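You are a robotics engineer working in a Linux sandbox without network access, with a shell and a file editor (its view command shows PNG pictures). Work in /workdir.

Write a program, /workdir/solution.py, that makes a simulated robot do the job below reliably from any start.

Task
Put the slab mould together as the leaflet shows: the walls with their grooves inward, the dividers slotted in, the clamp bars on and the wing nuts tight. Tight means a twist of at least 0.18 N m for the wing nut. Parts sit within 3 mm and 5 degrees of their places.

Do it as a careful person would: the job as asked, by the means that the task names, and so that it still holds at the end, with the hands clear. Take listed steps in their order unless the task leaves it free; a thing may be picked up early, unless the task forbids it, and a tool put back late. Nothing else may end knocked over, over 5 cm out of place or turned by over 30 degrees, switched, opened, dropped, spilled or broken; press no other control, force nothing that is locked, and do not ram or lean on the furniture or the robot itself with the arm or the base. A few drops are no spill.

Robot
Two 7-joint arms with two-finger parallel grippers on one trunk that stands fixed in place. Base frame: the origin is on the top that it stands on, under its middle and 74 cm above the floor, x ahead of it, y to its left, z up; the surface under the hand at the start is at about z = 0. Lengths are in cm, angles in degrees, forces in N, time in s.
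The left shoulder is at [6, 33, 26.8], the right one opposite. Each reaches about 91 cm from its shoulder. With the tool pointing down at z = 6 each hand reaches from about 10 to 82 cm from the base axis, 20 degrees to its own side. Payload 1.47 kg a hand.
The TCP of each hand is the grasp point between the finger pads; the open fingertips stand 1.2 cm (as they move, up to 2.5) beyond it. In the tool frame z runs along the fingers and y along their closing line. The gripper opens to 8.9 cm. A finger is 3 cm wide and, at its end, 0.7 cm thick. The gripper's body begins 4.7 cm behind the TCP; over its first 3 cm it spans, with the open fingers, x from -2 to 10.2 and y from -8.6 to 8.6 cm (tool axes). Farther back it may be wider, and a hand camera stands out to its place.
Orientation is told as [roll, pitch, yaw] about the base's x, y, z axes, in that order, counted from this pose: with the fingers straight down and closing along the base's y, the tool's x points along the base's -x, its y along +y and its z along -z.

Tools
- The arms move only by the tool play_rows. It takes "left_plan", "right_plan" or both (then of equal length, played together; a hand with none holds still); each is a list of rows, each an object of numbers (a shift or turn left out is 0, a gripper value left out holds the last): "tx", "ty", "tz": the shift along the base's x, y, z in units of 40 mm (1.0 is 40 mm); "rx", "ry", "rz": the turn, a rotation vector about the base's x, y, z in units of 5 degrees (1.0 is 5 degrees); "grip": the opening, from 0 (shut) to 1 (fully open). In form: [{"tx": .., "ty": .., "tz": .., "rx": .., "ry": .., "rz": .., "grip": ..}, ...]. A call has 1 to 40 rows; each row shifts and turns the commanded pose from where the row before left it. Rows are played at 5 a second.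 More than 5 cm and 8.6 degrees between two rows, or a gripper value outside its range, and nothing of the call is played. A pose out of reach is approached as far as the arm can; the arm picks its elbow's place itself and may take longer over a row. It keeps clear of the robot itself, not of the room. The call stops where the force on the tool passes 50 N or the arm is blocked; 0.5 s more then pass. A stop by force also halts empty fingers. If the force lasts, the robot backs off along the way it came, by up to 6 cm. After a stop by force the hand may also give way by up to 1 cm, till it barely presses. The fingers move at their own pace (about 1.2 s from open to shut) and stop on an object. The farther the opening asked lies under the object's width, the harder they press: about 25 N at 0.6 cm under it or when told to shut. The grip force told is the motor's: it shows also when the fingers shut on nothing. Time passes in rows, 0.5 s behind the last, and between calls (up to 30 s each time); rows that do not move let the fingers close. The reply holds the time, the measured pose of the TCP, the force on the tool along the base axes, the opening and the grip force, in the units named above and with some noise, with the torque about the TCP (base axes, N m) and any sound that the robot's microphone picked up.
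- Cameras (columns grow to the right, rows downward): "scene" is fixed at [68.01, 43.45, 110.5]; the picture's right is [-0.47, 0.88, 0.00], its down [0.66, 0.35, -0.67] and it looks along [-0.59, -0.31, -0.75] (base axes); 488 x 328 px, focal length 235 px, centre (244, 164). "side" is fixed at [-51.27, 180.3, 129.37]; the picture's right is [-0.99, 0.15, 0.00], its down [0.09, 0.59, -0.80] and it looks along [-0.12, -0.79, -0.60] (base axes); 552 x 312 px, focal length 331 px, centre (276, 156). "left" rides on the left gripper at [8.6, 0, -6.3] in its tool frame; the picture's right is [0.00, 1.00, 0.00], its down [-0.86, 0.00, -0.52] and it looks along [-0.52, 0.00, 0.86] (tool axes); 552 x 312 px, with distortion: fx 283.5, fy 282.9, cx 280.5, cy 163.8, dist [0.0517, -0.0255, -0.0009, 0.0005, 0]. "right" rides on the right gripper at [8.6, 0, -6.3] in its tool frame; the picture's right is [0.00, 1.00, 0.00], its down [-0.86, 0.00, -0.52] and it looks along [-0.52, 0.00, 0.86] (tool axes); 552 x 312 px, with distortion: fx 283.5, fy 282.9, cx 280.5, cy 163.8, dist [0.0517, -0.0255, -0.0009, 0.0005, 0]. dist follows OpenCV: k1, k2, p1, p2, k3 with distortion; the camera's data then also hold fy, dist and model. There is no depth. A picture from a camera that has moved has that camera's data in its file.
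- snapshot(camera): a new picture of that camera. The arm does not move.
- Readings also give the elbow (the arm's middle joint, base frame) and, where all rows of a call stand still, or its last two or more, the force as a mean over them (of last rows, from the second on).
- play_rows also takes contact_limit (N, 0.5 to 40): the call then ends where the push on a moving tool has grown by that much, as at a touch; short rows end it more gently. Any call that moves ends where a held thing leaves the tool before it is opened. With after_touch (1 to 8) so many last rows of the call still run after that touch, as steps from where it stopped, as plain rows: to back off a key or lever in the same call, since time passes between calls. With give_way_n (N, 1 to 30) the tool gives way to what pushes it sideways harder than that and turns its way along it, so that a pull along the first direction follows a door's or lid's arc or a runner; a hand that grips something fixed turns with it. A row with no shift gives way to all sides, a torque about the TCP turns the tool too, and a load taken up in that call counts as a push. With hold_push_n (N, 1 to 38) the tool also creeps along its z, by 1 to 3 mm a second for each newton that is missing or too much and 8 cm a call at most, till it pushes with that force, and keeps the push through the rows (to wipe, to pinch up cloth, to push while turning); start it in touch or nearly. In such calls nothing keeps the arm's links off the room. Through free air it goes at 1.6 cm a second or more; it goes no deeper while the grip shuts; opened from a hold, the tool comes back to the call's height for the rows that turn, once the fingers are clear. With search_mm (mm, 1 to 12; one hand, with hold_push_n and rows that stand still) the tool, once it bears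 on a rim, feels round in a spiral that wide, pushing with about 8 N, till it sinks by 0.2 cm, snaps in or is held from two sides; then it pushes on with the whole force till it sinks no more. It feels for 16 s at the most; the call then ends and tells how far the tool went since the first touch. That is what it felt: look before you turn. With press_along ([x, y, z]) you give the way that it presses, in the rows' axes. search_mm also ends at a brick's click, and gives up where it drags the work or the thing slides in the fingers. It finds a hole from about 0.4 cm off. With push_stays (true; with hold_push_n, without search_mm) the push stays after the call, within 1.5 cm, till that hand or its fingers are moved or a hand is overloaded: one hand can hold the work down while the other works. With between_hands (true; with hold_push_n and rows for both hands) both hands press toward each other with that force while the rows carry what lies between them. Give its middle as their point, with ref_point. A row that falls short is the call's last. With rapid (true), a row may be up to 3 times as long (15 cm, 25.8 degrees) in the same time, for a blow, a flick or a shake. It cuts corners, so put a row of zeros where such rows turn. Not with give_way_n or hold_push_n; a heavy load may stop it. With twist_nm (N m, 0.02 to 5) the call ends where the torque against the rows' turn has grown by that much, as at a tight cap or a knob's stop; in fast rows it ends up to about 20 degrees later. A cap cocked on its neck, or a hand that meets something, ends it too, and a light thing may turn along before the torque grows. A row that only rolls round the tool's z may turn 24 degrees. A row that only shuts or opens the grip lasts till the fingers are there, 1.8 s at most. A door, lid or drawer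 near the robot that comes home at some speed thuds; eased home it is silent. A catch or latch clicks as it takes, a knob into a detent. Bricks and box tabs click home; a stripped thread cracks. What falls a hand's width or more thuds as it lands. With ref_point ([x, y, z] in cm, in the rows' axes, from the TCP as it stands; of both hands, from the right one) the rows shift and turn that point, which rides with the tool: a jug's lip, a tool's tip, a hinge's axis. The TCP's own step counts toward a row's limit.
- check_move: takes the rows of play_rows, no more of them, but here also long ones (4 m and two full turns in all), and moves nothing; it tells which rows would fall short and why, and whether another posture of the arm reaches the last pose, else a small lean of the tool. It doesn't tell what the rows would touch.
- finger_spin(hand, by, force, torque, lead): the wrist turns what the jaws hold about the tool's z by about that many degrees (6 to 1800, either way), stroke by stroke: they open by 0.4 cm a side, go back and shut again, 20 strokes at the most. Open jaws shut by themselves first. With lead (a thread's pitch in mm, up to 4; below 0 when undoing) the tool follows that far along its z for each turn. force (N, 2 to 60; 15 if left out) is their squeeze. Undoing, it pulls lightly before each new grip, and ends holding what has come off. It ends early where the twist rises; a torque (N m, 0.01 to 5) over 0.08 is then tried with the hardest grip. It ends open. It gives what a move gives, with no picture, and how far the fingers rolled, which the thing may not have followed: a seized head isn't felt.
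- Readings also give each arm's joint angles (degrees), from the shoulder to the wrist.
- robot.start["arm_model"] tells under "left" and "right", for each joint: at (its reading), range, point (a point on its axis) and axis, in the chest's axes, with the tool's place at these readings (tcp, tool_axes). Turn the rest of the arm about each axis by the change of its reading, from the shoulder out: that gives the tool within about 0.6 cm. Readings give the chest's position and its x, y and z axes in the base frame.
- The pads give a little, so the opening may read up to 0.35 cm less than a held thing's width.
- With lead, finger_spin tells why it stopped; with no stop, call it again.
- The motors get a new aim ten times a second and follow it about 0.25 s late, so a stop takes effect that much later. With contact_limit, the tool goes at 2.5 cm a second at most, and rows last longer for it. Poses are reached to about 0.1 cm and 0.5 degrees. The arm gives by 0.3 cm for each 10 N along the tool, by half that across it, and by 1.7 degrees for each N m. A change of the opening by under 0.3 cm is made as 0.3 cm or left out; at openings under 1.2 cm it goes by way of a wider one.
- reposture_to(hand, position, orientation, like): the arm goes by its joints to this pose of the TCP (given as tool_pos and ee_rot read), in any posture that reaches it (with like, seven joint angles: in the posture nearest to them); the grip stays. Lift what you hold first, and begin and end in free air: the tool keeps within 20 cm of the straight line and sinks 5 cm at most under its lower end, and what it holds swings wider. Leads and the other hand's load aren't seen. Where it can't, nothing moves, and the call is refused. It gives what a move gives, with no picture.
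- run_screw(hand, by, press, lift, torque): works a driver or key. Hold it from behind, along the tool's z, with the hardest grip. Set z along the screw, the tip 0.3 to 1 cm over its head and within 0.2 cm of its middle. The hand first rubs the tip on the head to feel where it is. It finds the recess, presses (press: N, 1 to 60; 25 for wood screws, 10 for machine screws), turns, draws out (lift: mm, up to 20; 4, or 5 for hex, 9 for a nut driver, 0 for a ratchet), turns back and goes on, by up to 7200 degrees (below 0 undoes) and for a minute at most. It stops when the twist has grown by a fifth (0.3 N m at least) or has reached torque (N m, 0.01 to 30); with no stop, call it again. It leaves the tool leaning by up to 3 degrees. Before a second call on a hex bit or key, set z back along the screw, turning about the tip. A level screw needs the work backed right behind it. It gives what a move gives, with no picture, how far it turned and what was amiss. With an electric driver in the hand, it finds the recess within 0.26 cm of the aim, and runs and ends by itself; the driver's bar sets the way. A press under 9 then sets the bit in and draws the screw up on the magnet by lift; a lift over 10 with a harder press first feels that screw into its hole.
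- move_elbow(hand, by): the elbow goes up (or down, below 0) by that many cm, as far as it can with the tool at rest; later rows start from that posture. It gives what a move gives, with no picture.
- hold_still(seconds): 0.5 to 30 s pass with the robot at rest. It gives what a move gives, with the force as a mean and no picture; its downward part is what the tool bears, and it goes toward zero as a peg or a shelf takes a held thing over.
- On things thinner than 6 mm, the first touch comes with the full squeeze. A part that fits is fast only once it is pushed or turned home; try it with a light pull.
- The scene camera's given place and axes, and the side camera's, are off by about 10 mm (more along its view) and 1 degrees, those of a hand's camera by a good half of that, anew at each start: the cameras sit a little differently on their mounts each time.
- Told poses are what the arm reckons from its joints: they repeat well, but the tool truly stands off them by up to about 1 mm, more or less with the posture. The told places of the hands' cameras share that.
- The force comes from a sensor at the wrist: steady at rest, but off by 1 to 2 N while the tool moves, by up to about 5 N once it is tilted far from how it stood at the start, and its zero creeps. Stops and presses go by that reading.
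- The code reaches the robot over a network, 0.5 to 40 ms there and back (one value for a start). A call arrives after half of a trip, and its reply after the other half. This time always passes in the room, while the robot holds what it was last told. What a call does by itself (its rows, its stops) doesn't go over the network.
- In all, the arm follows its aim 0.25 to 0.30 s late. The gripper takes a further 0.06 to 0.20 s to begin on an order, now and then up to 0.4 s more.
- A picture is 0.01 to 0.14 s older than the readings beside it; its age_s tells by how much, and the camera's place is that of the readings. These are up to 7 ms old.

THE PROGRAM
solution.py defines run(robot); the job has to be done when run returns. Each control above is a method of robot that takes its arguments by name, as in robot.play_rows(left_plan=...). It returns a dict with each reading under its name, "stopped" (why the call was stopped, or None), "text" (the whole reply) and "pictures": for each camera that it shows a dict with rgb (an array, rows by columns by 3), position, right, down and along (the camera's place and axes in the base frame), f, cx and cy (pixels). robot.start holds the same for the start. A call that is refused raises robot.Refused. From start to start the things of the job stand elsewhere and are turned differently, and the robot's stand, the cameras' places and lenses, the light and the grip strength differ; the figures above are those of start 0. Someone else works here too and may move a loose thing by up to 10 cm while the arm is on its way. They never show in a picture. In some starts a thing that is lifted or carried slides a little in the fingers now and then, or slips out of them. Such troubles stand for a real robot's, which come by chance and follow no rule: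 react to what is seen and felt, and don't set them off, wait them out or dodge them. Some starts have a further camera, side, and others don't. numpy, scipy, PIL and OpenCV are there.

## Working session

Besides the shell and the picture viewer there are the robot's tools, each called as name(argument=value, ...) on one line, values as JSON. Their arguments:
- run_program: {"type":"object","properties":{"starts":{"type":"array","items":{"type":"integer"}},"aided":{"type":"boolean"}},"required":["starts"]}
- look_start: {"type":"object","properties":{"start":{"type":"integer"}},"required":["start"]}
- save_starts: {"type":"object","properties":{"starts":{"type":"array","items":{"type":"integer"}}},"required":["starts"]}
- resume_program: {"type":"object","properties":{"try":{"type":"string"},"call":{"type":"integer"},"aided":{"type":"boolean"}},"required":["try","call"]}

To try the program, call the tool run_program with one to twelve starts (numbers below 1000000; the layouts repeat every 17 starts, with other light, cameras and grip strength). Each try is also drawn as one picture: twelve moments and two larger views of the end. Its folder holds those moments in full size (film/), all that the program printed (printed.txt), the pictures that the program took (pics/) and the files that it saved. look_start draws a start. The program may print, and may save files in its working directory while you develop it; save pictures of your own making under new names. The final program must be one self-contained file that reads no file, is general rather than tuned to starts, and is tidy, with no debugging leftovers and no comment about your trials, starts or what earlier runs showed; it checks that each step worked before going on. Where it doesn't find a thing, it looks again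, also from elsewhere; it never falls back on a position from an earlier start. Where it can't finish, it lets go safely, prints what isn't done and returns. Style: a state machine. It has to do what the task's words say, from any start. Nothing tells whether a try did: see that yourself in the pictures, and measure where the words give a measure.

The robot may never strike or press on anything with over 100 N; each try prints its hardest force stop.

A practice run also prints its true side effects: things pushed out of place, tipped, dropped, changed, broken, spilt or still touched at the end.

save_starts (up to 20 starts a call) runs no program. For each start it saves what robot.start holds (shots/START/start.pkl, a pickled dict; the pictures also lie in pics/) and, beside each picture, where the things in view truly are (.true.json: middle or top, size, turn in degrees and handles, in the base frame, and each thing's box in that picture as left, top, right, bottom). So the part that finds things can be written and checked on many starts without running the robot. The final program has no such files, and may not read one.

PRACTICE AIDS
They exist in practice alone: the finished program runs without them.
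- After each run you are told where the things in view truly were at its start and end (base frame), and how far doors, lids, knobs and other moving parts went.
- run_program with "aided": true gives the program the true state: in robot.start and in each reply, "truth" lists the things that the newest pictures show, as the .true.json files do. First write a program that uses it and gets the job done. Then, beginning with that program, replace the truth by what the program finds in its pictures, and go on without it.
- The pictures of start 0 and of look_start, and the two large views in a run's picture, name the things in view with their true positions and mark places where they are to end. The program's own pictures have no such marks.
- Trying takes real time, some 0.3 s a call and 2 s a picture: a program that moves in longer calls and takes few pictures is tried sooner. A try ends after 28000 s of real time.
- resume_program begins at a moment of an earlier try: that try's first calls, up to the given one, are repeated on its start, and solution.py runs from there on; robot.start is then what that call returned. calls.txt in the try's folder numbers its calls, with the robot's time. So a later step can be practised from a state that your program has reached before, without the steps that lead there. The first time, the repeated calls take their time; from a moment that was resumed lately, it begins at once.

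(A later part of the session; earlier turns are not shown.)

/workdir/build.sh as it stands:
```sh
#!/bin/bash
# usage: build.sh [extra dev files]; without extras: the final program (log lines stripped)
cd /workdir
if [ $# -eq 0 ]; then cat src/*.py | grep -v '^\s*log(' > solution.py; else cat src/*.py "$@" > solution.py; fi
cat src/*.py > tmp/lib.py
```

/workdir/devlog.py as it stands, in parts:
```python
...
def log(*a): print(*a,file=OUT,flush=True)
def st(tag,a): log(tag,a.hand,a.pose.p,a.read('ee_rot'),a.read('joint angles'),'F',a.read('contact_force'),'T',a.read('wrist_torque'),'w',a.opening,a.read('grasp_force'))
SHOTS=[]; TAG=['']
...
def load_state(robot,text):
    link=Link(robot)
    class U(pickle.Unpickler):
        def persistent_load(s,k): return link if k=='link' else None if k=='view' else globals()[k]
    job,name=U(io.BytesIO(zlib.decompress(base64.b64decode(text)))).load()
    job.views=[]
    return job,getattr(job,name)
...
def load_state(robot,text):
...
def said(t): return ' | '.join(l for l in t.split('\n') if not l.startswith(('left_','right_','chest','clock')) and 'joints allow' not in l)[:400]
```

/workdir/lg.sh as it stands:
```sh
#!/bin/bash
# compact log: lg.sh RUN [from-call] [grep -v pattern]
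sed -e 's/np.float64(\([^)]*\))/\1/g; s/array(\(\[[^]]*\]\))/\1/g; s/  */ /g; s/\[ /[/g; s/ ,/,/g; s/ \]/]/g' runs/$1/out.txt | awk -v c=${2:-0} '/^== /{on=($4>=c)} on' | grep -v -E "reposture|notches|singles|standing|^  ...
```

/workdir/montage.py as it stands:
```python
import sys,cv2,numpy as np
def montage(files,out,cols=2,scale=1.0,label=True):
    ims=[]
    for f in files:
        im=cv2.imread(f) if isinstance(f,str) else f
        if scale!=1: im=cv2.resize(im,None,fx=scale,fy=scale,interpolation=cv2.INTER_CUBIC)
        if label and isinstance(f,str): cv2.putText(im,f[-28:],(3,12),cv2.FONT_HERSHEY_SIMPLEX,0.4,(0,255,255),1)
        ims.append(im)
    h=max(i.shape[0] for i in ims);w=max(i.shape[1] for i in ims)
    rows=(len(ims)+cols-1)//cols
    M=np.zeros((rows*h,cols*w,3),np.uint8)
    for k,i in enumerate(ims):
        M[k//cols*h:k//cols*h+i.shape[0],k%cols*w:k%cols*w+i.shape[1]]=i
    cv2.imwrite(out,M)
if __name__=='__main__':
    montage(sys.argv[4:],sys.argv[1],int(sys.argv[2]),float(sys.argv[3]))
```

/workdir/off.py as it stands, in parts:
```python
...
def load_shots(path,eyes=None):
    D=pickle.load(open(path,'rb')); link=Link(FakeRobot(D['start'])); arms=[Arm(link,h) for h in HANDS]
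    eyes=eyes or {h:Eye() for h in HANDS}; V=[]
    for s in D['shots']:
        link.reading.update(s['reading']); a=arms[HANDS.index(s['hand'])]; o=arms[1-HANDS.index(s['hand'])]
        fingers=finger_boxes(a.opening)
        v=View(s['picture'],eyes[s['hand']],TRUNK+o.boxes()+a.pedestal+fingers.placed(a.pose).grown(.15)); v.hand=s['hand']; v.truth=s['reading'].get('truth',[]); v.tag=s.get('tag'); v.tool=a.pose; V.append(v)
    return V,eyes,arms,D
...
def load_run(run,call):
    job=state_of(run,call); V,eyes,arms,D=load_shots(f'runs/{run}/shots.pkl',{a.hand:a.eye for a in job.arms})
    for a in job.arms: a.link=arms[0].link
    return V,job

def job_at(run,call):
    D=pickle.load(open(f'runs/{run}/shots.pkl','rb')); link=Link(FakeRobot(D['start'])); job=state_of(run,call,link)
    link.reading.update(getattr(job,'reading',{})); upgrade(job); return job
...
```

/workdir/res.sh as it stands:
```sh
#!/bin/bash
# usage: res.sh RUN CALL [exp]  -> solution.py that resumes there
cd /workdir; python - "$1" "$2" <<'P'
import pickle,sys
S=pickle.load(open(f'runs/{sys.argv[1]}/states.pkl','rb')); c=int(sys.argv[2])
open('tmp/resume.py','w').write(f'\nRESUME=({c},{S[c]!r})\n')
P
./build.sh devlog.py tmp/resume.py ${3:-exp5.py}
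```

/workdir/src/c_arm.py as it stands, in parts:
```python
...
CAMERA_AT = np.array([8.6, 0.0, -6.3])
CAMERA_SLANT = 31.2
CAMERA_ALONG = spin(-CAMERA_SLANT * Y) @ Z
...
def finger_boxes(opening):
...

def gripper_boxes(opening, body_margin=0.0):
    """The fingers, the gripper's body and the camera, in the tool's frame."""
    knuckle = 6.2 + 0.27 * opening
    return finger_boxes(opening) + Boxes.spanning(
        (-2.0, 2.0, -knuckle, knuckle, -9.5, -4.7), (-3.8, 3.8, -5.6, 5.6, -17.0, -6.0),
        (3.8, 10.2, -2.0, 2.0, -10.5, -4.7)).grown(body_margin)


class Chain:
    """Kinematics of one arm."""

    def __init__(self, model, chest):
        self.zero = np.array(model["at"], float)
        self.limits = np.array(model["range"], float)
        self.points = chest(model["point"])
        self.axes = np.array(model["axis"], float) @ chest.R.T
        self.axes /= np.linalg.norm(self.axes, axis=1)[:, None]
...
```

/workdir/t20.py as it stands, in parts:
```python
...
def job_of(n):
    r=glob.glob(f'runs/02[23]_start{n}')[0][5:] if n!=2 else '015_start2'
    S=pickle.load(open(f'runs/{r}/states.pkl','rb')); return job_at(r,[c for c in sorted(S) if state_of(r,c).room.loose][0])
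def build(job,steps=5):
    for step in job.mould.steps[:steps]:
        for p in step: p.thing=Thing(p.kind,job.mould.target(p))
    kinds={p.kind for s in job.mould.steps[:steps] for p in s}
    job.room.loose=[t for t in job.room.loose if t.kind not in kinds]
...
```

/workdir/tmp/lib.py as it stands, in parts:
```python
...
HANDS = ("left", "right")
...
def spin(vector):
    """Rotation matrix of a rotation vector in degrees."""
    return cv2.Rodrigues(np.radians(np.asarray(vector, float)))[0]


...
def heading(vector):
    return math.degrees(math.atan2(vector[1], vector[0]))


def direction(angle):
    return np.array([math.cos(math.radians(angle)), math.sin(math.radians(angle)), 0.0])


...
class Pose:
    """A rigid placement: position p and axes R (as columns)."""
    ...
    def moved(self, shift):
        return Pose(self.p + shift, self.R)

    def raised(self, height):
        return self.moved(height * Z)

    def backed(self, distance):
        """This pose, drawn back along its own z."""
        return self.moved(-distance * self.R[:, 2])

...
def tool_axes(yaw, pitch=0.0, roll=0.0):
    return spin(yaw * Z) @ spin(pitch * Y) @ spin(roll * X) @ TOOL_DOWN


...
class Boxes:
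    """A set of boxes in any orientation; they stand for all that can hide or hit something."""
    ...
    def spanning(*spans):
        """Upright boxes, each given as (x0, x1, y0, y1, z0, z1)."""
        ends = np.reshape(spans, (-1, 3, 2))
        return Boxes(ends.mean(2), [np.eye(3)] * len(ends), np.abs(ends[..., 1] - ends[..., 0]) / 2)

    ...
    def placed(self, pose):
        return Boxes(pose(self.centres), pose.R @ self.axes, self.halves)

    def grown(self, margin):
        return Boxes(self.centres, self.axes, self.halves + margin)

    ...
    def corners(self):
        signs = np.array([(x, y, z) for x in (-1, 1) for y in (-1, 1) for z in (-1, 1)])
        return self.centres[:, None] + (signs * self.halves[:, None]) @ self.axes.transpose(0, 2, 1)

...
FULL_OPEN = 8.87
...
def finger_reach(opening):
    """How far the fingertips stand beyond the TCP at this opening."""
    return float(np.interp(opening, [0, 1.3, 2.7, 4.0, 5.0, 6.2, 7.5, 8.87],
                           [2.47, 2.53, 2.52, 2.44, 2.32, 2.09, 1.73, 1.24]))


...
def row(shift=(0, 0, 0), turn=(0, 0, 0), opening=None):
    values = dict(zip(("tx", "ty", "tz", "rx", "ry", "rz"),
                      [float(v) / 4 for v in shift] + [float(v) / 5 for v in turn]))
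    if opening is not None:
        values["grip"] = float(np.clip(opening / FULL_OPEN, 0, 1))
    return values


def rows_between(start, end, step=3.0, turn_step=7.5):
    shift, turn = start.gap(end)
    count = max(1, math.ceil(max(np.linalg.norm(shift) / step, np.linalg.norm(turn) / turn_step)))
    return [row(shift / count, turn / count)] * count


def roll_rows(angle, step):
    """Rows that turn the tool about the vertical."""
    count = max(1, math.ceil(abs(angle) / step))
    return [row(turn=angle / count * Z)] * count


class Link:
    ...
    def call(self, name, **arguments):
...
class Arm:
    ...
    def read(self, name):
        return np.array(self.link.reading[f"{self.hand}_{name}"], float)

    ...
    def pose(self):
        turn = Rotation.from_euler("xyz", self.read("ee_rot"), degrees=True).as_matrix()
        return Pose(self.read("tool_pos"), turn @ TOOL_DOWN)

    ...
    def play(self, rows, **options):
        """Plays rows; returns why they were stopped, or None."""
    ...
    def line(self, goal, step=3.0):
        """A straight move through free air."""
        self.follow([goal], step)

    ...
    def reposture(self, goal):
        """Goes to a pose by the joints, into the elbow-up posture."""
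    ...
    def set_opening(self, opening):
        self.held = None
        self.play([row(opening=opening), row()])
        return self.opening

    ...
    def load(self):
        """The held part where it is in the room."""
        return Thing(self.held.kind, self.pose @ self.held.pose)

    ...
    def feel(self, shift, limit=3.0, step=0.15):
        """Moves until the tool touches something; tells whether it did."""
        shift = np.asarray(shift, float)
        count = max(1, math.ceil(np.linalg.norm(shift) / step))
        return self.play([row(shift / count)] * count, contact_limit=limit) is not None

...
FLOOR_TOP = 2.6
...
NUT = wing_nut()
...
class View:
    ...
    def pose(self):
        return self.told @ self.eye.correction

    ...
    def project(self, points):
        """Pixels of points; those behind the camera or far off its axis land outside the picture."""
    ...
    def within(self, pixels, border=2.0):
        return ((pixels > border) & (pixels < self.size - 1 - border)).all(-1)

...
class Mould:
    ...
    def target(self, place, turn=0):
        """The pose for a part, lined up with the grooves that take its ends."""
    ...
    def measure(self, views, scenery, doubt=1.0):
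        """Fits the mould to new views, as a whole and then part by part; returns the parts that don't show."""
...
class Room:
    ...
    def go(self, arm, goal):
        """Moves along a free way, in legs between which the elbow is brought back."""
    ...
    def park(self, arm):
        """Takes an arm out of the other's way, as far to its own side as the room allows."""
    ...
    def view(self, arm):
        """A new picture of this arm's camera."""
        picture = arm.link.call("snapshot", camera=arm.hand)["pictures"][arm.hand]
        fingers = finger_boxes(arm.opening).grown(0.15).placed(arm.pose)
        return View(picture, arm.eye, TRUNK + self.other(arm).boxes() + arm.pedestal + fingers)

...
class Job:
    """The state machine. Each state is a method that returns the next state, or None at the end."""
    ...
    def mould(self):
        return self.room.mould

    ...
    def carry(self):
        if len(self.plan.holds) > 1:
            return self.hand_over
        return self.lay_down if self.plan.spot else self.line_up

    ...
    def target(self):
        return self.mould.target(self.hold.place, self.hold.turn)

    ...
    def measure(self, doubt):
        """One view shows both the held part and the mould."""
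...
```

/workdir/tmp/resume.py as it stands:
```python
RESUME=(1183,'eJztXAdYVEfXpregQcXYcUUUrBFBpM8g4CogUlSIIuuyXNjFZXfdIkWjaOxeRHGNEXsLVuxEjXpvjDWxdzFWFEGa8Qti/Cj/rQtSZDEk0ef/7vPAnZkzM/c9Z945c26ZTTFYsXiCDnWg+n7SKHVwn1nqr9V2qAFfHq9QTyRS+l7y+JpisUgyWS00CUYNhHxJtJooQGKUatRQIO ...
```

View /workdir/tmp/m1.png

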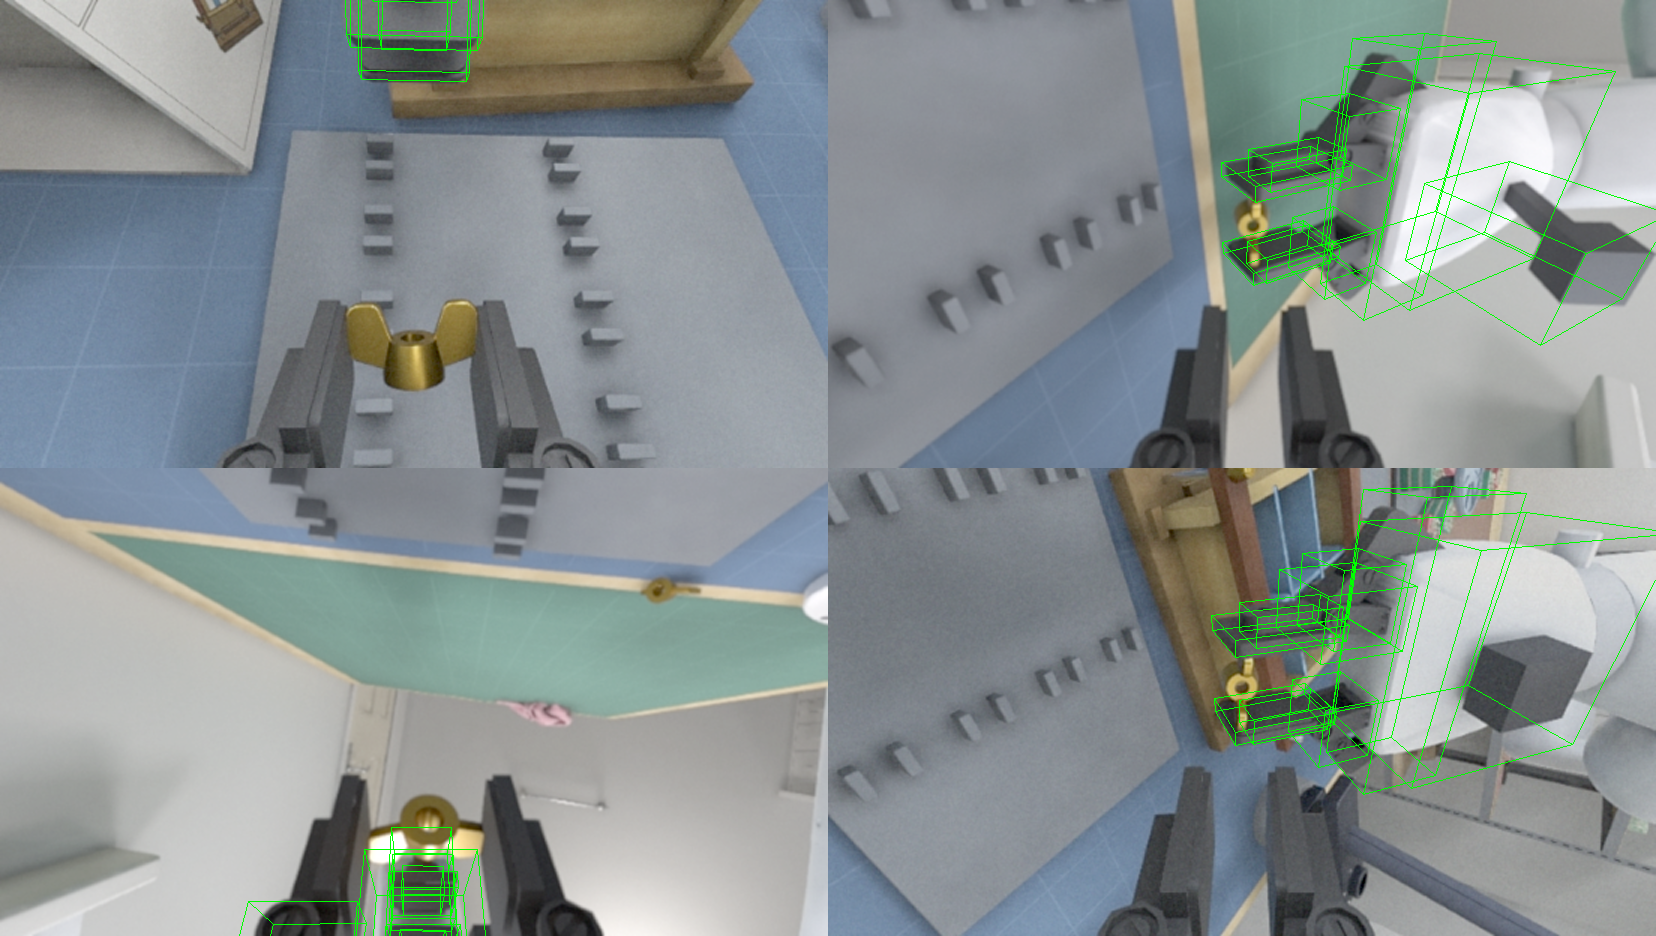

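```bash
cd /workdir; cat > t23.py <<'P'
from t20 import *
for n in map(int,sys.argv[1:]) if len(sys.argv)>1 else range(17):
    out=[]
    for k in range(6):
        job=job_of(n); build(job,k)
        job.room.loose=[t for t in job.room.loose if k<5 or t.kind is not NUT]
        for p in job.mould.steps[k]:
            puts=job.planner.puts([p]); b={}
            for h in puts[::-1]: b[h.arm.hand[0]]=h.cost
            out.append(''.join('%s%.0f'%x for x in sorted(b.items())) or 'NONE(%.0f,%.0f)'%tuple(job.mould.target(p).p[:2]))
        out.append('|')
    print(n,' '.join(out),flush=True)
P
python t23.py 0 1 2 3 4 5 6 7 8 > tmp/a.txt & python t23.py 9 10 11 12 13 14 15 16 > tmp/b.txt; wait; cat tmp/a.txt tmp/b.txt
```

```text
0 l0r1 l0r0 | l0r1 l0r0 | l0r0 | l0r0 l0r0 | l0r0 l0r0 | r1 l1r0 l0r0 l0r0 |
1 r0 r0 | r0 r0 | r0 | r0 r0 | r0 r0 | r0 r0 r0 r1 |
2 l0r1 l0r0 | l1r0 l0r1 | l0r0 | l0r0 l0r0 | l0r0 l0r0 | l1r0 l0r0 l1r1 l0r0 |
3 l0r1 l0r0 | l0r0 l0r0 | l0r0 | l0r0 l0r0 | l0r0 l0r0 | l1r0 l0r0 l0r1 l0r0 |
4 l2r1 l0r0 | l0r0 l0r1 | l0r1 | l0r1 l0r1 | l0r0 l1r1 | l0r1 l0r0 NONE(19,-22) l1r0 |
5 l1r1 l0r0 | l0r0 l1r1 | l0r1 | l0r1 l0r1 | l0r0 l1r1 | l0r1 l0r0 NONE(21,-23) l1r0 |
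6 l0r0 l0r0 | l0r0 l0r1 | l0r0 | l0r0 l0r0 | l0r0 l0r0 | l1r0 l0r0 l0r1 l0r0 |
7 NONE(21,-34) l3r1 | l1r1 r1 | l2r2 | l1r1 r1 | l1r1 r1 | NONE(19,-25) l1r0 NONE(19,-43) r0 |
8 l2r1 l0r0 | l0r0 l0r1 | l0r1 | l0r1 l0r1 | l0r0 l1r1 | l0r1 l0r0 NONE(19,-23) l1r0 |
9 l0r0 l0r1 | l0r0 l0r1 | l0r1 | l0r0 l0r1 | l0r0 l0r1 | l0r0 l1r0 l0r0 r2 |
10 l1r1 l0r0 | l0r0 l0r1 | l0r1 | l0r1 l0r1 | l0r0 l1r1 | l0r1 l0r0 NONE(19,-21) l1r0 |
11 l3r3 l1r0 | l0r1 l1r1 | l1r1 | l0r1 l1r1 | l0r0 l3r1 | l1r1 l0r0 NONE(22,-31) r0 |
12 l1r1 l0r0 | l0r0 l0r1 | l0r1 | l0r1 l0r1 | l0r0 l0r1 | l0r1 l0r0 NONE(20,-21) l1r0 |
13 NONE(21,28) l1r2 | l1 l1r0 | l1r1 | l1r1 l1r1 | l1 l1r0 | NONE(19,37) l0 l5 l0r1 |
14 l1r0 l0r0 | l1r0 l0r0 | l0r0 | l1r0 l0r0 | l1r0 l0r0 | l1 l0r1 l0r1 l0r0 |
15 l0r1 l0r0 | l0r0 l0r1 | l0r0 | l0r0 l0r0 | l0r0 l0r0 | l1r0 l0r0 l1r1 l0r0 |
16 r7 l4r1 | l1r1 r1 | l2r1 | l1r1 r1 | l1r1 r1 | r4 l1r0 NONE(22,-41) r0 |
```

```bash
cd /workdir; cat > exp9.py <<'P'

def run(robot):
    job=Job(robot); n=0
    for arm,az in zip(job.arms,(70,-60)):
        sh=arm.chain.shoulder*[1,1,0]; z=12.5 if arm.hand=='left' else 16
        P=lambda r,roll,z=z: Pose(sh+r*direction(az)+z*Z,tool_axes(az+roll))
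        def s(t): log(t,'r %.1f'%np.linalg.norm((arm.pose.p-sh)[:2]),'z %.1f'%arm.pose.p[2],'roll %.0f'%((arm.pose.yaw+180-az)%360),arm.read('joint angles').round(0),arm.read('elbow'),said(arm.link.reading['text'])[:200])
        arm.reposture(P(28,180,30)); arm.set_opening(4.4); arm.line(P(22,180)); s('start')
        for r in (20,18,16,15,14,13,12):
            arm.play(rows_between(arm.pose,P(r,180),.5)+[row()]); s('in')
        arm.play(rows_between(arm.pose,P(13.6,180),.5)+[row()]); s('at')
        robot.snapshot(camera='scene')
        for k in range(2):
          for d in [-30]*4+[30]*8+[-30]*4:
            arm.play(roll_rows(d,15)); s('roll')
        arm.play(rows_between(arm.pose,arm.pose.raised(8),2)+[row()]); s('up')
        arm.play(rows_between(arm.pose,P(28,180,25),2)+[row()]); s('out')
P
./build.sh devlog.py exp9.py
```

```text
(no output)
```

run_program(starts=[0], aided=true)

```text
start 0: the program ran to its end; ended at 112 s after 92 calls; force stops 0; side effects: none; picture: runs/024_start0/film.png
truly, at the start (base frame, cm): slab mould base middle [28.8, -4.2, 4.7], turned 179.0 degrees; long wall middle [35.9, 20.0, 3.3], turned -180.0 degrees; short wall middle [35.9, 30.0, 3.3], turned -180.0 degrees; one-slot divider middle [35.9, -23.9, 3.0], turned -180.0 degrees; clamp bar middle [32.9, -32.4, 1.4], turned -180.0 degrees; long wall middle [35.9, 15.0, 3.3], turned -180.0 degrees; short wall middle [35.9, 25.0, 3.3], turned -180.0 degrees; one-slot divider middle [35.9, -27.6, 3.0], turned -180.0 degrees; clamp bar middle [32.9, -37.6, 1.4], turned -180.0 degrees; two-slot divider middle [35.9, -20.2, 3.0], turned -180.0 degrees; wing nut middle [45.4, 34.6, 0.6], turned 52.0 degrees; wing nut middle [44.7, 7.8, 0.6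], turned -144.0 degrees; wing nut middle [36.7, 36.7, 0.6], turned 69.0 degrees; parts holder middle [32.9, -29.2, 1.0], turned -90.0 degrees; leaflet middle [58.6, -2.1, 13.3], turned -90.0 degrees; parts holder middle [32.9, 22.5, 1.0], turned -90.0 degrees
truly, at the end (base frame, cm): slab mould base middle [28.8, -4.2, 4.7], turned 179.0 degrees; long wall middle [35.9, 20.0, 3.3], turned -180.0 degrees; short wall middle [35.9, 30.0, 3.3], turned -180.0 degrees; one-slot divider middle [35.9, -23.9, 3.0], turned -180.0 degrees; clamp bar middle [32.9, -32.4, 1.4], turned -180.0 degrees; long wall middle [35.9, 15.0, 3.3], turned -180.0 degrees; short wall middle [35.9, 25.0, 3.3], turned -180.0 degrees; one-slot divider middle [35.9, -27.6, 3.0], turned -180.0 degrees; clamp bar middle [32.9, -37.6, 1.4], turned -180.0 degrees; two-slot divider middle [35.9, -20.2, 3.0], turned -180.0 degrees; wing nut middle [45.4, 34.6, 0.6], turned 52.0 degrees; wing nut middle [44.7, 7.8, 0.6], turned -144.0 degrees; wing nut middle [36.7, 36.7, 0.6], turned 69.0 degrees; green cake slice middle [23.4, -58.4, 3.1], turned -90.0 degrees; pink cake slice middle [23.4, -48.6, 3.1], turned 90.0 degrees; pink cake slice middle [33.1, -58.4, 3.1], turned -90.0 degrees
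```

```bash
cd /workdir; W=230 ./lg.sh 024_start0 -1 | head -0; sed 's/  */ /g' runs/024_start0/out.txt | cut -c1-220 | awk 'NR<32 || (NR>42 && NR<72)'
```

```text
 reposture left [ 61.2 -24.5 -22.8 120.3 -9.3 82.5 -138.5]
start r 22.0 z 12.5 roll 180 [-68. -48. -2. 172. -2. 55. 2.] [-0.91 16.3 50.5 ] 
in r 20.0 z 12.5 roll 180 [-68. -55. -2. 176. -2. 60. 1.] [-2. 13.49 47.9 ] 
in r 18.0 z 12.5 roll 180 [-68. -63. -2. 178. -2. 65. 2.] [-2.89 10.99 44.81] 
in r 16.0 z 12.5 roll 180 [-62. -74. -11. 181. -11. 73. 8.] [-7.7 9.91 39.71] 
in r 15.1 z 12.5 roll 180 [-48. -84. -27. 181. -28. 82. 23.] [-14.98 13.49 34.7 ] 
in r 13.9 z 12.4 roll 180 [-40. -93. -35. 181. -35. 93. 31.] [-18.6 16.5 29.31] 
in r 13.0 z 12.6 roll 180 [ -33. -103. -40. 181. -40. 102. 37.] [-20.5 19.7 24.2] 
in r 12.8 z 12.6 roll 180 [ -31. -106. -41. 181. -40. 105. 39.] [-20.8 20.7 22.81] left hand out of reach, approached as far as the arm can: row 2 (row 2: the arm would meet the robot's body; short by 0.5 cm and 0.0 degr
at r 13.6 z 12.4 roll 180 [ -30. -102. -43. 180. -42. 102. 40.] [-21.22 21.21 24.47] 
roll r 13.6 z 12.5 roll 150 [ -26. -105. -45. 180. -45. 106. 13.] [-21.78 23.29 22.63] 
roll r 13.6 z 12.5 roll 120 [ -26. -106. -45. 180. -45. 106. -16.] [-21.91 23.67 22.2 ] 
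roll r 13.6 z 12.5 roll 106 [ -25. -106. -46. 179. -46. 107. -30.] [-21.9 23.9 22. ] left hand out of reach, approached as far as the arm can: row 2 (row 2: the arm would meet the robot's body; short by 0.0 cm and 15.0 d
roll r 13.6 z 12.5 roll 106 [ -25. -106. -46. 179. -46. 107. -30.] [-21.9 23.9 22. ] left hand out of reach, approached as far as the arm can: row 1 (row 1: the arm would meet the robot's body; short by 0.0 cm and 15.0 d
roll r 13.6 z 12.5 roll 136 [ -32. -101. -41. 180. -41. 101. -6.] [-20.92 20.29 24.91] 
roll r 13.6 z 12.5 roll 166 [-36. -98. -38. 181. -38. 97. 20.] [-19.79 18.2 26.89] 
roll r 13.5 z 12.4 roll 196 [-36. -98. -38. 181. -38. 97. 50.] [-19.68 18.01 27. ] 
roll r 13.5 z 12.5 roll 226 [-37. -97. -37. 181. -37. 97. 80.] [-19.7 17.91 27.2 ] 
roll r 13.5 z 12.5 roll 255 [-37. -97. -37. 181. -37. 96. 109.] [-19.61 17.8 27.31] 
roll r 13.6 z 12.5 roll 263 [ -18. -112. -48. 178. -49. 113. 134.] [-22.2 27.92 18.91] left hand out of reach, approached as far as the arm can: row 1 (row 1: the arm would meet the robot's body; short by 0.0 cm and 7.0 
roll r 13.6 z 12.5 roll 294 [ -25. -106. -46. 179. -46. 107. 158.] [-22.12 24.18 22.3 ] 
roll r 13.6 z 12.5 roll 323 [-38. -96. -36. 181. -36. 95. 176.] [-19.21 17.21 28.2 ] 
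roll r 13.6 z 12.5 roll 293 [-34. -99. -40. 181. -40. 99. 150.] [-20.39 19.28 26.1 ] 
roll r 13.6 z 12.5 roll 263 [ -14. -116. -50. 178. -51. 117. 137.] [-21.89 30. 16.99] 
roll r 13.6 z 12.5 roll 233 [ -14. -116. -50. 178. -51. 118. 107.] [-22. 30.21 17.09] 
roll r 13.6 z 12.5 roll 203 [ -14. -116. -50. 178. -51. 118. 77.] [-21.99 30.11 17.11] 
roll r 13.6 z 12.5 roll 173 [ -14. -116. -50. 178. -51. 117. 46.] [-22. 29.91 17.09] 
roll r 13.6 z 12.5 roll 143 [ -15. -116. -50. 178. -50. 117. 17.] [-21.98 29.7 17.21] 
roll r 13.6 z 12.5 roll 113 [ -15. -116. -49. 178. -50. 117. -14.] [-21.98 29.7 17.21] 
roll r 13.6 z 12.5 roll 101 [ -15. -116. -50. 178. -50. 117. -26.] [-22. 29.61 17.19] left hand out of reach, approached as far as the arm can: row 1 (row 1: the arm would meet the robot's body; short by 0.0 cm and 3.0 d
roll r 13.6 z 12.5 roll 131 [ -28. -105. -44. 180. -44. 105. -6.] [-21.69 22.71 22.9 ] 
up r 13.6 z 20.6 roll 203 [ -8. -99. -30. 166. -33. 112. 77.] [-23.69 31.29 26.7 ] 
out r 28.0 z 24.9 roll 180 [ 14. -81. -48. 141. -50. 107. 55.] [-20.6 43.7 34.8] 
 reposture right [ 79.6 -34.3 -47.4 124.8 -24.9 80.8 -138.1]
start r 22.0 z 15.9 roll 180 [-58. -51. -1. 168. -1. 63. 1.] [ -4.3 -16.3 49.2] 
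in r 20.0 z 16.1 roll 180 [-59. -59. -2. 171. -1. 68. 1.] [ -5.71 -14.09 46.49] 
in r 18.0 z 16.0 roll 180 [-58. -66. -1. 173. -1. 72. 1.] [ -7.01 -12.09 43.58] 
in r 16.0 z 16.0 roll 180 [-58. -74. -1. 176. -1. 78. 1.] [ -7.99 -10.32 40.01] 
in r 15.0 z 16.0 roll 180 [-57. -78. -2. 176. -2. 82. 2.] [-9. -9.9 38. ] 
in r 14.0 z 16.0 roll 180 [-56. -83. -3. 177. -4. 85. 4.] [-10.18 -9.69 35.69] 
in r 13.0 z 16.0 roll 180 [-55. -88. -5. 178. -5. 89. 5.] [-11.09 -9.6 33.31] 
in r 12.8 z 16.0 roll 180 [-55. -88. -5. 178. -5. 90. 5.] [-11.11 -9.39 32.77] right hand out of reach, approached as far as the arm can: row 2 (row 2: the arm would meet the robot's body; short by 0.5 cm and 0.0 degrees
at r 13.7 z 16.0 roll 180 [-54. -84. -5. 178. -5. 87. 5.] [-11. -9.99 35.1 ] 
roll r 13.7 z 16.0 roll 150 [-55. -84. -4. 178. -4. 86. 35.] [-10.59 -9.8 35.18] 
roll r 13.7 z 16.0 roll 120 [-56. -84. -4. 178. -4. 86. 64.] [-10.49 -9.71 35.21] 
roll r 13.7 z 16.0 roll 90 [ -9. -102. -37. 174. -38. 107. 137.] [-23.7 -31.71 24.9 ] 
roll r 13.7 z 16.0 roll 60 [-20. -95. -32. 175. -32. 99. 157.] [-22.7 -25.39 28.69] 
roll r 13.6 z 16.0 roll 90 [ -8. -103. -38. 174. -39. 108. 138.] [-23.61 -32.1 24.1 ] 
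roll r 13.6 z 16.0 roll 120 [ -4. -105. -39. 173. -40. 111. 111.] [-23.5 -34.2 23.1] 
roll r 13.6 z 16.0 roll 150 [ -4. -105. -39. 173. -40. 111. 81.] [-23.49 -34.3 23.2 ] 
roll r 13.6 z 16.0 roll 180 [ -4. -105. -39. 173. -40. 111. 52.] [-23.5 -34.49 23.19] 
roll r 13.6 z 16.0 roll 210 [ -3. -105. -39. 173. -40. 111. 22.] [-23.48 -34.6 23. ] 
roll r 13.6 z 16.0 roll 240 [ -3. -106. -39. 173. -40. 111. -8.] [-23.5 -34.71 22.78] 
roll r 13.6 z 16.0 roll 270 [ -5. -105. -38. 173. -40. 110. -39.] [-23.5 -33.89 23.21] 
roll r 13.6 z 16.0 roll 300 [ -3. -107. -39. 173. -41. 112. -68.] [-23.4 -34.79 22.29] 
roll r 13.6 z 16.0 roll 270 [ -4. -106. -38. 173. -40. 111. -38.] [-23.51 -34.41 22.89] 
roll r 13.6 z 15.9 roll 240 [ -10. -100. -36. 174. -37. 106. -14.] [-23.68 -30.8 25.59] 
roll r 13.6 z 16.0 roll 210 [-19. -95. -32. 175. -32. 100. 9.] [-22.9 -26.19 28.6 ] 
roll r 13.6 z 16.0 roll 180 [-27. -91. -27. 176. -27. 95. 31.] [-21.29 -21.91 31.21] 
roll r 13.7 z 16.0 roll 150 [-36. -88. -21. 176. -21. 91. 53.] [-18.79 -17.61 32.89] 
```

```bash
cd /workdir
cat > exp9.py <<'P'

def run(robot):
    job,state=load_state(robot,RESUME[1]); room=job.room
    arm=job.arms[0]; az=100; sh=arm.chain.shoulder*[1,1,0]; z=12.5
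    P=lambda r,roll,z=z: Pose(sh+r*direction(az)+z*Z,tool_axes(az+roll))
    def s(t): log(t,arm.link.reading['clock'],arm.pose.p,arm.read('ee_rot'),arm.read('joint angles').round(0),arm.read('elbow'),said(arm.link.reading['text'])[:200])
    room.park(job.arms[1])
    room.go(arm,P(24,180,20)); arm.line(P(22,180)); s('start')
    arm.line(P(14.5,180),.7); s('in')
    arm.link.call('move_elbow',hand='left',by=30); s('elbow')
    arm.line(P(14.5,180,20)); s('up')
    arm.link.call('move_elbow',hand='left',by=30); s('elbow')
    arm.line(P(30,180,25)); s('out')
    arm.link.call('move_elbow',hand='left',by=-15); s('elbow down')
    arm.link.call('move_elbow',hand='left',by=30); s('elbow')
    arm.link.call('move_elbow',hand='left',by=30); s('elbow')
    base=job.mould.base; way=job.bench.R[:,1]; log('way',way,base.pose.p,base.pose.yaw)
    for force,d in ((10,2),(18,2.2)):
        tool=Pose(base.pose(FLOOR_TOP*Z),tool_axes(heading(way)+180)).backed(finger_reach(FULL_OPEN))
        room.go(arm,tool.raised(8)); arm.line(tool.raised(1))
        arm.feel(-2*Z,limit=force,step=.15); st('pressed',arm)
        for k in range(4):
            arm.play(rows_between(arm.pose.moved(-d/4*way),arm.pose,.25)); st('drag',arm)
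        arm.line(arm.pose.raised(8))
        base.pose=base.pose.moved(d*way*.7)
        job.mould.measure([room.view(arm)],room.things); log(base.pose.p,base.pose.yaw)
    room.park(arm)
P
C=$(python -c "import pickle;print(max(pickle.load(open('runs/023_start13/states.pkl','rb'))))"); echo $C; ./res.sh 023_start13 $C exp9.py
```

```text
105
```

resume_program(try="023_start13", call=105)

```text
start 13: the program crashed; ended at 291 s after 29 calls; force stops 0; side effects: none; picture: runs/025_start13/film.png
truly, at the start (base frame, cm): slab mould base middle [30.0, 27.9, 4.7], turned -91.0 degrees; long wall middle [35.9, 50.0, 3.3], turned -180.0 degrees; short wall middle [35.9, 60.0, 3.3], turned -180.0 degrees; one-slot divider middle [35.9, 6.1, 3.0], turned -180.0 degrees; clamp bar middle [32.9, -2.4, 1.4], turned -180.0 degrees; long wall middle [35.9, 45.0, 3.3], turned -180.0 degrees; short wall middle [35.9, 55.0, 3.3], turned -180.0 degrees; one-slot divider middle [35.9, 2.4, 3.0], turned -180.0 degrees; clamp bar middle [26.5, -10.7, 1.6], turned -167.0 degrees; two-slot divider middle [35.9, 9.8, 3.0], turned -180.0 degrees; wing nut middle [19.2, 66.6, 0.6], turned 4.0 degrees; wing nut middle [20.7, 44.2, 1.4], turned 32.0 degrees; wing nut middle [22.9, 60.9, 1.4], turned -6.0 degrees; wing nut middle [2.6, 45.0, 0.6], turned -163.0 degrees; parts holder middle [32.9, 0.8, 1.0], turned -90.0 degrees; soap blackberry middle [42.4, -16.0, 1.4], turned -90.0 degrees
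truly, at the end (base frame, cm): slab mould base middle [30.0, 27.9, 4.7], turned -91.0 degrees; long wall middle [35.9, 50.0, 3.3], turned -180.0 degrees; short wall middle [35.9, 60.0, 3.3], turned -180.0 degrees; one-slot divider middle [35.9, 6.1, 3.0], turned -180.0 degrees; clamp bar middle [32.9, -2.4, 1.4], turned -180.0 degrees; long wall middle [35.9, 45.0, 3.3], turned -180.0 degrees; short wall middle [35.9, 55.0, 3.3], turned -180.0 degrees; one-slot divider middle [35.9, 2.4, 3.0], turned -180.0 degrees; clamp bar middle [26.5, -10.7, 1.6], turned -167.0 degrees; two-slot divider middle [35.9, 9.8, 3.0], turned -180.0 degrees; wing nut middle [20.7, 44.2, 1.4], turned 32.0 degrees; leaflet middle [58.6, 30.3, 13.3], turned -91.0 degrees; parts holder middle [32.9, 52.5, 1.0], turned -90.0 degrees; parts holder middle [32.9, 0.8, 1.0], turned -90.0 degrees; cake stand middle [29.4, -47.0, 2.6], turned -90.0 degrees
Traceback (most recent call last):
  File "solution.py", line 2408, in run
    job.mould.measure([room.view(arm)],room.things); log(base.pose.p,base.pose.yaw)
    ~~~~~~~~~~~~~~~~~^^^^^^^^^^^^^^^^^^^^^^^^^^^^^^
  File "solution.py", line 1338, in measure
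    raise Trouble("the mould is not where it was")
<run_path>.Trouble: the mould is not where it was
```

```bash
cd /workdir; sed 's/  */ /g' runs/025_start13/out.txt | grep -v singles | cut -c1-250
```

```text
 reposture right [ 1.1 -30.2 -28.1 122.7 -13.7 84.8 -10.7]
 reposture left [-48.3 -32.1 -33.2 134. -6.2 103.6 6.8]
start 256.5 [ 2.2 54.67 12.46] [ 0.2 0.1 -80.1] [-97. -48. -4. 173. -4. 55. 2.] [ 7.69 14.9 50.3 ] 
in 260.4 [ 3.54 47.33 12.46] [ -0.2 0.1 -79.8] [-61. -96. -42. 180. -42. 96. 38.] [-11.21 8.7 27.7 ] 
elbow 261.3 [ 3.53 47.35 12.47] [ -0.2 0.1 -79.7] [-61. -96. -42. 179. -42. 96. 38.] [-11.18 8.69 27.8 ] left hand out of reach, approached as far as the arm can: row 1
up 262.6 [ 3.48 47.23 20.02] [ 0. 0. -79.8] [-52. -91. -29. 167. -30. 102. 42.] [-14.11 11.51 31. ] 
elbow 263.6 [ 3.47 47.24 20. ] [ 0. 0. -79.8] [-58. -88. -26. 168. -27. 99. 37.] [-11.4 9.48 32.6 ] left hand out of reach, approached as far as the arm can: row 1
out 265.5 [ 0.72 62.57 25. ] [ 0.2 -0.1 -80.2] [-42. -52. -44. 142. -33. 82. 33.] [-12. 21.91 47.8 ] 
elbow down 266.9 [ 0.75 62.57 24.98] [ 0.3 -0.1 -80.3] [ -8. -86. -49. 138. -55. 113. 58.] [-23.32 33.21 32.09] 
elbow 268.9 [ 0.72 62.57 25.03] [ 0.2 0.1 -80.2] [-90. -35. -8. 144. -5. 71. 4.] [ 5.3 20.3 53.69] left hand out of reach, approached as far as the arm can: row 1
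elbow 269.8 [ 0.72 62.56 25.02] [ 0.2 0.1 -80.2] [-90. -35. -8. 144. -5. 71. 4.] [ 5.21 20.31 53.69] left hand out of reach, approached as far as the arm can: row 1
way [ 1. -0.026 0. ] [30.035 27.871 0.031] 89.11083920954748
 reposture left [-55.6 -42.9 16.7 147.8 11.8 74.4 -5.6]
 reposture left [ -6.6 -46.5 18.4 162.9 14.6 62.8 -2.1]
pressed left [30.13 27.88 3.89] [ 0.1 0.1 178.5] [ 11.6 -19.1 0.5 173.8 0.6 25.1 10.1] F [-0.1 -0.2 1.3] T [-0.02 0.02 0.01] w 8.89 0.3
drag left [30.59 27.84 3.85] [ 0.1 0.1 178.6] [ 11.5 -17.9 0.5 172.9 0.5 25. 10.1] F [-0.2 0. -0.1] T [-0.01 -0.01 0.01] w 8.89 0.0
drag left [31.15 27.83 3.87] [ 0. 0.1 178.6] [ 11.3 -16.7 0.4 171.9 0.3 24.7 10. ] F [ 0. -0.3 0.6] T [0.07 0.02 0. ] w 8.89 0.1
drag left [31.59 27.88 3.88] [ 0. 0.1 178.6] [ 11.1 -15.8 0.2 171.1 0.2 24.6 9.7] F [-0.2 -0.3 0. ] T [ 0.05 -0.01 0.01] w 8.89 0.1
drag left [32.06 27.83 3.88] [ 0. 0.1 178.5] [ 11. -14.7 0.2 170.1 0.2 24.4 9.6] F [-0.4 -1. 1.1] T [ 0.04 0.06 -0.01] w 8.89 0.1
 mould q 0.45 n 636 [ 0.048 -0.37 0.028 -0.048 0.041 0.091] [0.004 0.011 0.004 0.039 0.038 0.031]
 TROUBLE the mould is not where it was
```

```bash
cd /workdir; python - <<'P'
s=open('exp9.py').read()
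a=s.index("    room.go(arm,P(24,180,20))"); b=s.index("    base=job.mould.base")
s=s[:a]+s[b:]
s=s.replace("arm.feel(-2*Z,limit=force,step=.15)","arm.feel(-2*Z,limit=3,step=.15)")
s=s.replace("""        for k in range(4):
            arm.play(rows_between(arm.pose.moved(-d/4*way),arm.pose,.25)); st('drag',arm)
""","""        arm.play([row()]*6+rows_between(arm.pose.moved(-d*way),arm.pose,.25),hold_push_n=force); st('drag',arm); s('drag')
""").replace("d*way*.7","d*way*.9")
s=s.replace("        job.mould.measure([room.view(arm)],room.things); log(base.pose.p,base.pose.yaw)","""        v=room.view(arm); log([t for t in arm.link.reading.get('truth',[]) if 'base' in t['name']])
        with contextlib.suppress(Trouble): job.mould.measure([v],room.things)
        log(base.pose.p,base.pose.yaw)""")
open('exp9.py','w').write(s)
P
./res.sh 023_start13 105 exp9.py
```

```text
(no output)
```

resume_program(try="023_start13", call=105, aided=true)

```text
start 13: the program crashed; ended at 274 s after 18 calls; force stops 0; side effects: none; picture: runs/026_start13/film.png
truly, at the start (base frame, cm): slab mould base middle [30.0, 27.9, 4.7], turned -91.0 degrees; long wall middle [35.9, 50.0, 3.3], turned -180.0 degrees; short wall middle [35.9, 60.0, 3.3], turned -180.0 degrees; one-slot divider middle [35.9, 6.1, 3.0], turned -180.0 degrees; clamp bar middle [32.9, -2.4, 1.4], turned -180.0 degrees; long wall middle [35.9, 45.0, 3.3], turned -180.0 degrees; short wall middle [35.9, 55.0, 3.3], turned -180.0 degrees; one-slot divider middle [35.9, 2.4, 3.0], turned -180.0 degrees; clamp bar middle [26.5, -10.7, 1.6], turned -167.0 degrees; two-slot divider middle [35.9, 9.8, 3.0], turned -180.0 degrees; wing nut middle [19.2, 66.6, 0.6], turned 4.0 degrees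; wing nut middle [20.7, 44.2, 1.4], turned 32.0 degrees; wing nut middle [22.9, 60.9, 1.4], turned -6.0 degrees; wing nut middle [2.6, 45.0, 0.6], turned -163.0 degrees; parts holder middle [32.9, 0.8, 1.0], turned -90.0 degrees; soap blackberry middle [42.4, -16.0, 1.4], turned -90.0 degrees
truly, at the end (base frame, cm): slab mould base middle [30.0, 27.9, 4.7], turned -91.0 degrees; long wall middle [35.9, 50.0, 3.3], turned -180.0 degrees; short wall middle [35.9, 60.0, 3.3], turned -180.0 degrees; one-slot divider middle [35.9, 6.1, 3.0], turned -180.0 degrees; clamp bar middle [32.9, -2.4, 1.4], turned -180.0 degrees; long wall middle [35.9, 45.0, 3.3], turned -180.0 degrees; short wall middle [35.9, 55.0, 3.3], turned -180.0 degrees; one-slot divider middle [35.9, 2.4, 3.0], turned -180.0 degrees; clamp bar middle [26.5, -10.7, 1.6], turned -167.0 degrees; two-slot divider middle [35.9, 9.8, 3.0], turned -180.0 degrees; wing nut middle [20.7, 44.2, 1.4], turned 32.0 degrees; leaflet middle [58.6, 30.3, 13.3], turned -91.0 degrees; parts holder middle [32.9, 52.5, 1.0], turned -90.0 degrees; parts holder middle [32.9, 0.8, 1.0], turned -90.0 degrees; cake stand middle [29.4, -47.0, 2.6], turned -90.0 degrees
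Traceback (most recent call last):
  File "solution.py", line 2396, in run
    arm.line(arm.pose.raised(8))
    ~~~~~~~~^^^^^^^^^^^^^^^^^^^^
  File "solution.py", line 384, in line
    self.follow([goal], step)
    ~~~~~~~~~~~^^^^^^^^^^^^^^
  File "solution.py", line 389, in follow
    self.arrive([each for start, end in legs for each in rows_between(start, end, step)], path[-1])
    ~~~~~~~~~~~^^^^^^^^^^^^^^^^^^^^^^^^^^^^^^^^^^^^^^^^^^^^^^^^^^^^^^^^^^^^^^^^^^^^^^^^^^^^^^^^^^^^
  File "solution.py", line 2334, in _a
    try: _arr(self,rows,goal)
         ~~~~^^^^^^^^^^^^^^^^
  File "solution.py", line 380, in arrive
    raise Trouble(f"the {self.hand} hand did not arrive: {stopped or 'it fell short'}")
<run_path>.Trouble: the left hand did not arrive: stopped in row 2 (left hand): the held thing left the tool; the commanded pose is now the measured one
```

```bash
cd /workdir; sed 's/  */ /g' runs/026_start13/out.txt | grep -v singles | cut -c1-250
```

```text
 reposture right [ 1. -30.4 -28.2 123. -13.6 84.4 -10.9]
way [ 1. -0.026 0. ] [30.035 27.871 0.031] 89.11083920954748
 reposture left [ -5.2 -49. 12.8 149.6 9.7 78.9 0.2]
pressed left [30.11 27.82 3.89] [ 0.1 0.2 178.6] [ 11.2 -19.2 1.2 173.9 1.1 25. 9.9] F [ 0.3 -0.4 0.6] T [0.07 0.02 0. ] w 8.89 0.2
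drag left [31.95 27.77 3.73] [ 0.1 0.1 178.6] [ 10.6 -14.4 0.9 170.3 0.7 24.1 9.4] F [-5.5 -0.1 9.3] T [-0.05 -0.1 -0.03] w 9.08 2.5
drag 263.6 [31.95 27.77 3.73] [ 0.1 0.1 178.6] [ 11. -14. 1. 170. 1. 24. 9.] [ 3.82 33.29 56.5 ] 
[{'name': 'slab mould base', 'centre': [30.0, 27.9, 4.7], 'size': [24.4, 24.8, 9.4], 'yaw': -91.0, 'tilt': 0, 'foot_top_z': [0.0, 9.4]}]
 mould q 0.44 n 628 [ 0.016 -0.324 0.03 -0.128 0.04 0.075] [0.004 0.005 0.004 0.04 0.041 0.029]
 TROUBLE the mould is not where it was
[31.835 27.824 0.031] 89.11083920954748
pressed left [31.82 27.81 3.9 ] [ -0.2 0. 178.6] [ 10.2 -15.2 1.5 170.5 0.5 24.7 9.8] F [-0.4 -0.3 0.7] T [0. 0. 0.] w 8.89 0.0
drag left [33.83 27.67 3.53] [ 0. 0.1 178. ] [ 9.9 -10.1 1.1 166.7 0.6 23.3 8.4] F [-8.2 -1.4 14.6] T [-0.29 -0.13 -0.18] w 9.16 2.1
drag 273.2 [33.83 27.67 3.53] [ 0. 0.1 178. ] [ 10. -10. 1. 167. 1. 23. 8.] [ 6.01 32.91 56.59] 
 TROUBLE the left hand did not arrive: stopped in row 2 (left hand): the held thing left the tool; the commanded pose is now the measured one
 from [ 9.9 -10.1 1.1 166.7 0.6 23.3 8.4] goal [33.83 27.67 11.53] [ 10.826 -27.407 0. 162.964 -0.024 44.336 8.826]
 at left [33.89 27.69 7.79] [ -0.3 -0.2 178.4] [ 9.7 -20. 1.3 165. 0.3 35.3 9.1] F [ 0. -0.1 0. ] T [0.03 0.04 0.01] w 8.89 0.0
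 stopped in row 2 (left hand): the held thing left the tool; the commanded pose is now the measured one
```

```bash
cd /workdir
python - <<'P'
s=open('src/c_arm.py').read()
a=s.index('def gripper_boxes'); b=s.index('class Chain')
s=s[:a]+'''def gripper_boxes(opening, body_margin=0.0):
    """The fingers, the gripper's body, and the camera on its bracket, in the tool's frame."""
    knuckle = 6.0 + 0.29 * opening
    body = Boxes.spanning((-1.9, 1.9, 0.9 - knuckle, knuckle - 0.9, -5.6, -4.7), (-2.1, 2.1, -knuckle, knuckle, -9.0, -5.6),
                          (-3.0, 3.0, -5.6, 5.6, -10.0, -7.0), (-3.8, 3.8, -5.6, 5.6, -17.0, -10.0))
    camera = Boxes(CAMERA_AT - 1.9 * CAMERA_ALONG, spin(-CAMERA_SLANT * Y), (1.35, 1.35, 1.35))
    return finger_boxes(opening) + (body + camera + Boxes.spanning((3.0, 9.5, -0.6, 0.6, -9.6, -7.4))).grown(body_margin)


'''+s[b:]
open('src/c_arm.py','w').write(s)
P
./build.sh; cat > t22.py <<'P'
from off import *
ims=[]
for run,call in (('019_start2',1183),):
  job=job_at(run,call)
  V,eyes,arms,D=load_shots(f'runs/{run}/shots.pkl',{a.hand:a.eye for a in job.arms})
  for v,s in zip(V,D['shots']):
    if v.tag!='hand_over': continue
    arms[0].link.reading.update(s['reading']); o=arms[1-HANDS.index(v.hand)]
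    c=v.project(o.pose(np.array([3,0,-7.])))
    if not v.within(c,20): continue
    k=3; im=cv2.resize(((v.rgb[...,::-1]/255.)**.6*255).astype(np.uint8),None,fx=k,fy=k,interpolation=cv2.INTER_CUBIC)
    for n,cs in enumerate(gripper_boxes(o.opening).placed(o.pose).corners()[6:]):
        P=(v.project(cs)+.5)*k
        for i in range(8):
            for b in (1,2,4):
                if not i&b and P[[i,i|b]].min()>-1400: cv2.line(im,tuple(P[i].astype(int)),tuple(P[i|b].astype(int)),[(0,255,0),(0,0,255),(255,0,0)][n%3],1)
    x=int(np.clip(c[0]*k-330,0,552*k-660)); y=int(np.clip(c[1]*k-330,0,312*k-660)); ims.append(im[y:y+660,x:x+660])
print(len(ims)); cv2.imwrite('tmp/m1.png',np.hstack(ims[:3]))
P
python t22.py
```

```text
4
```

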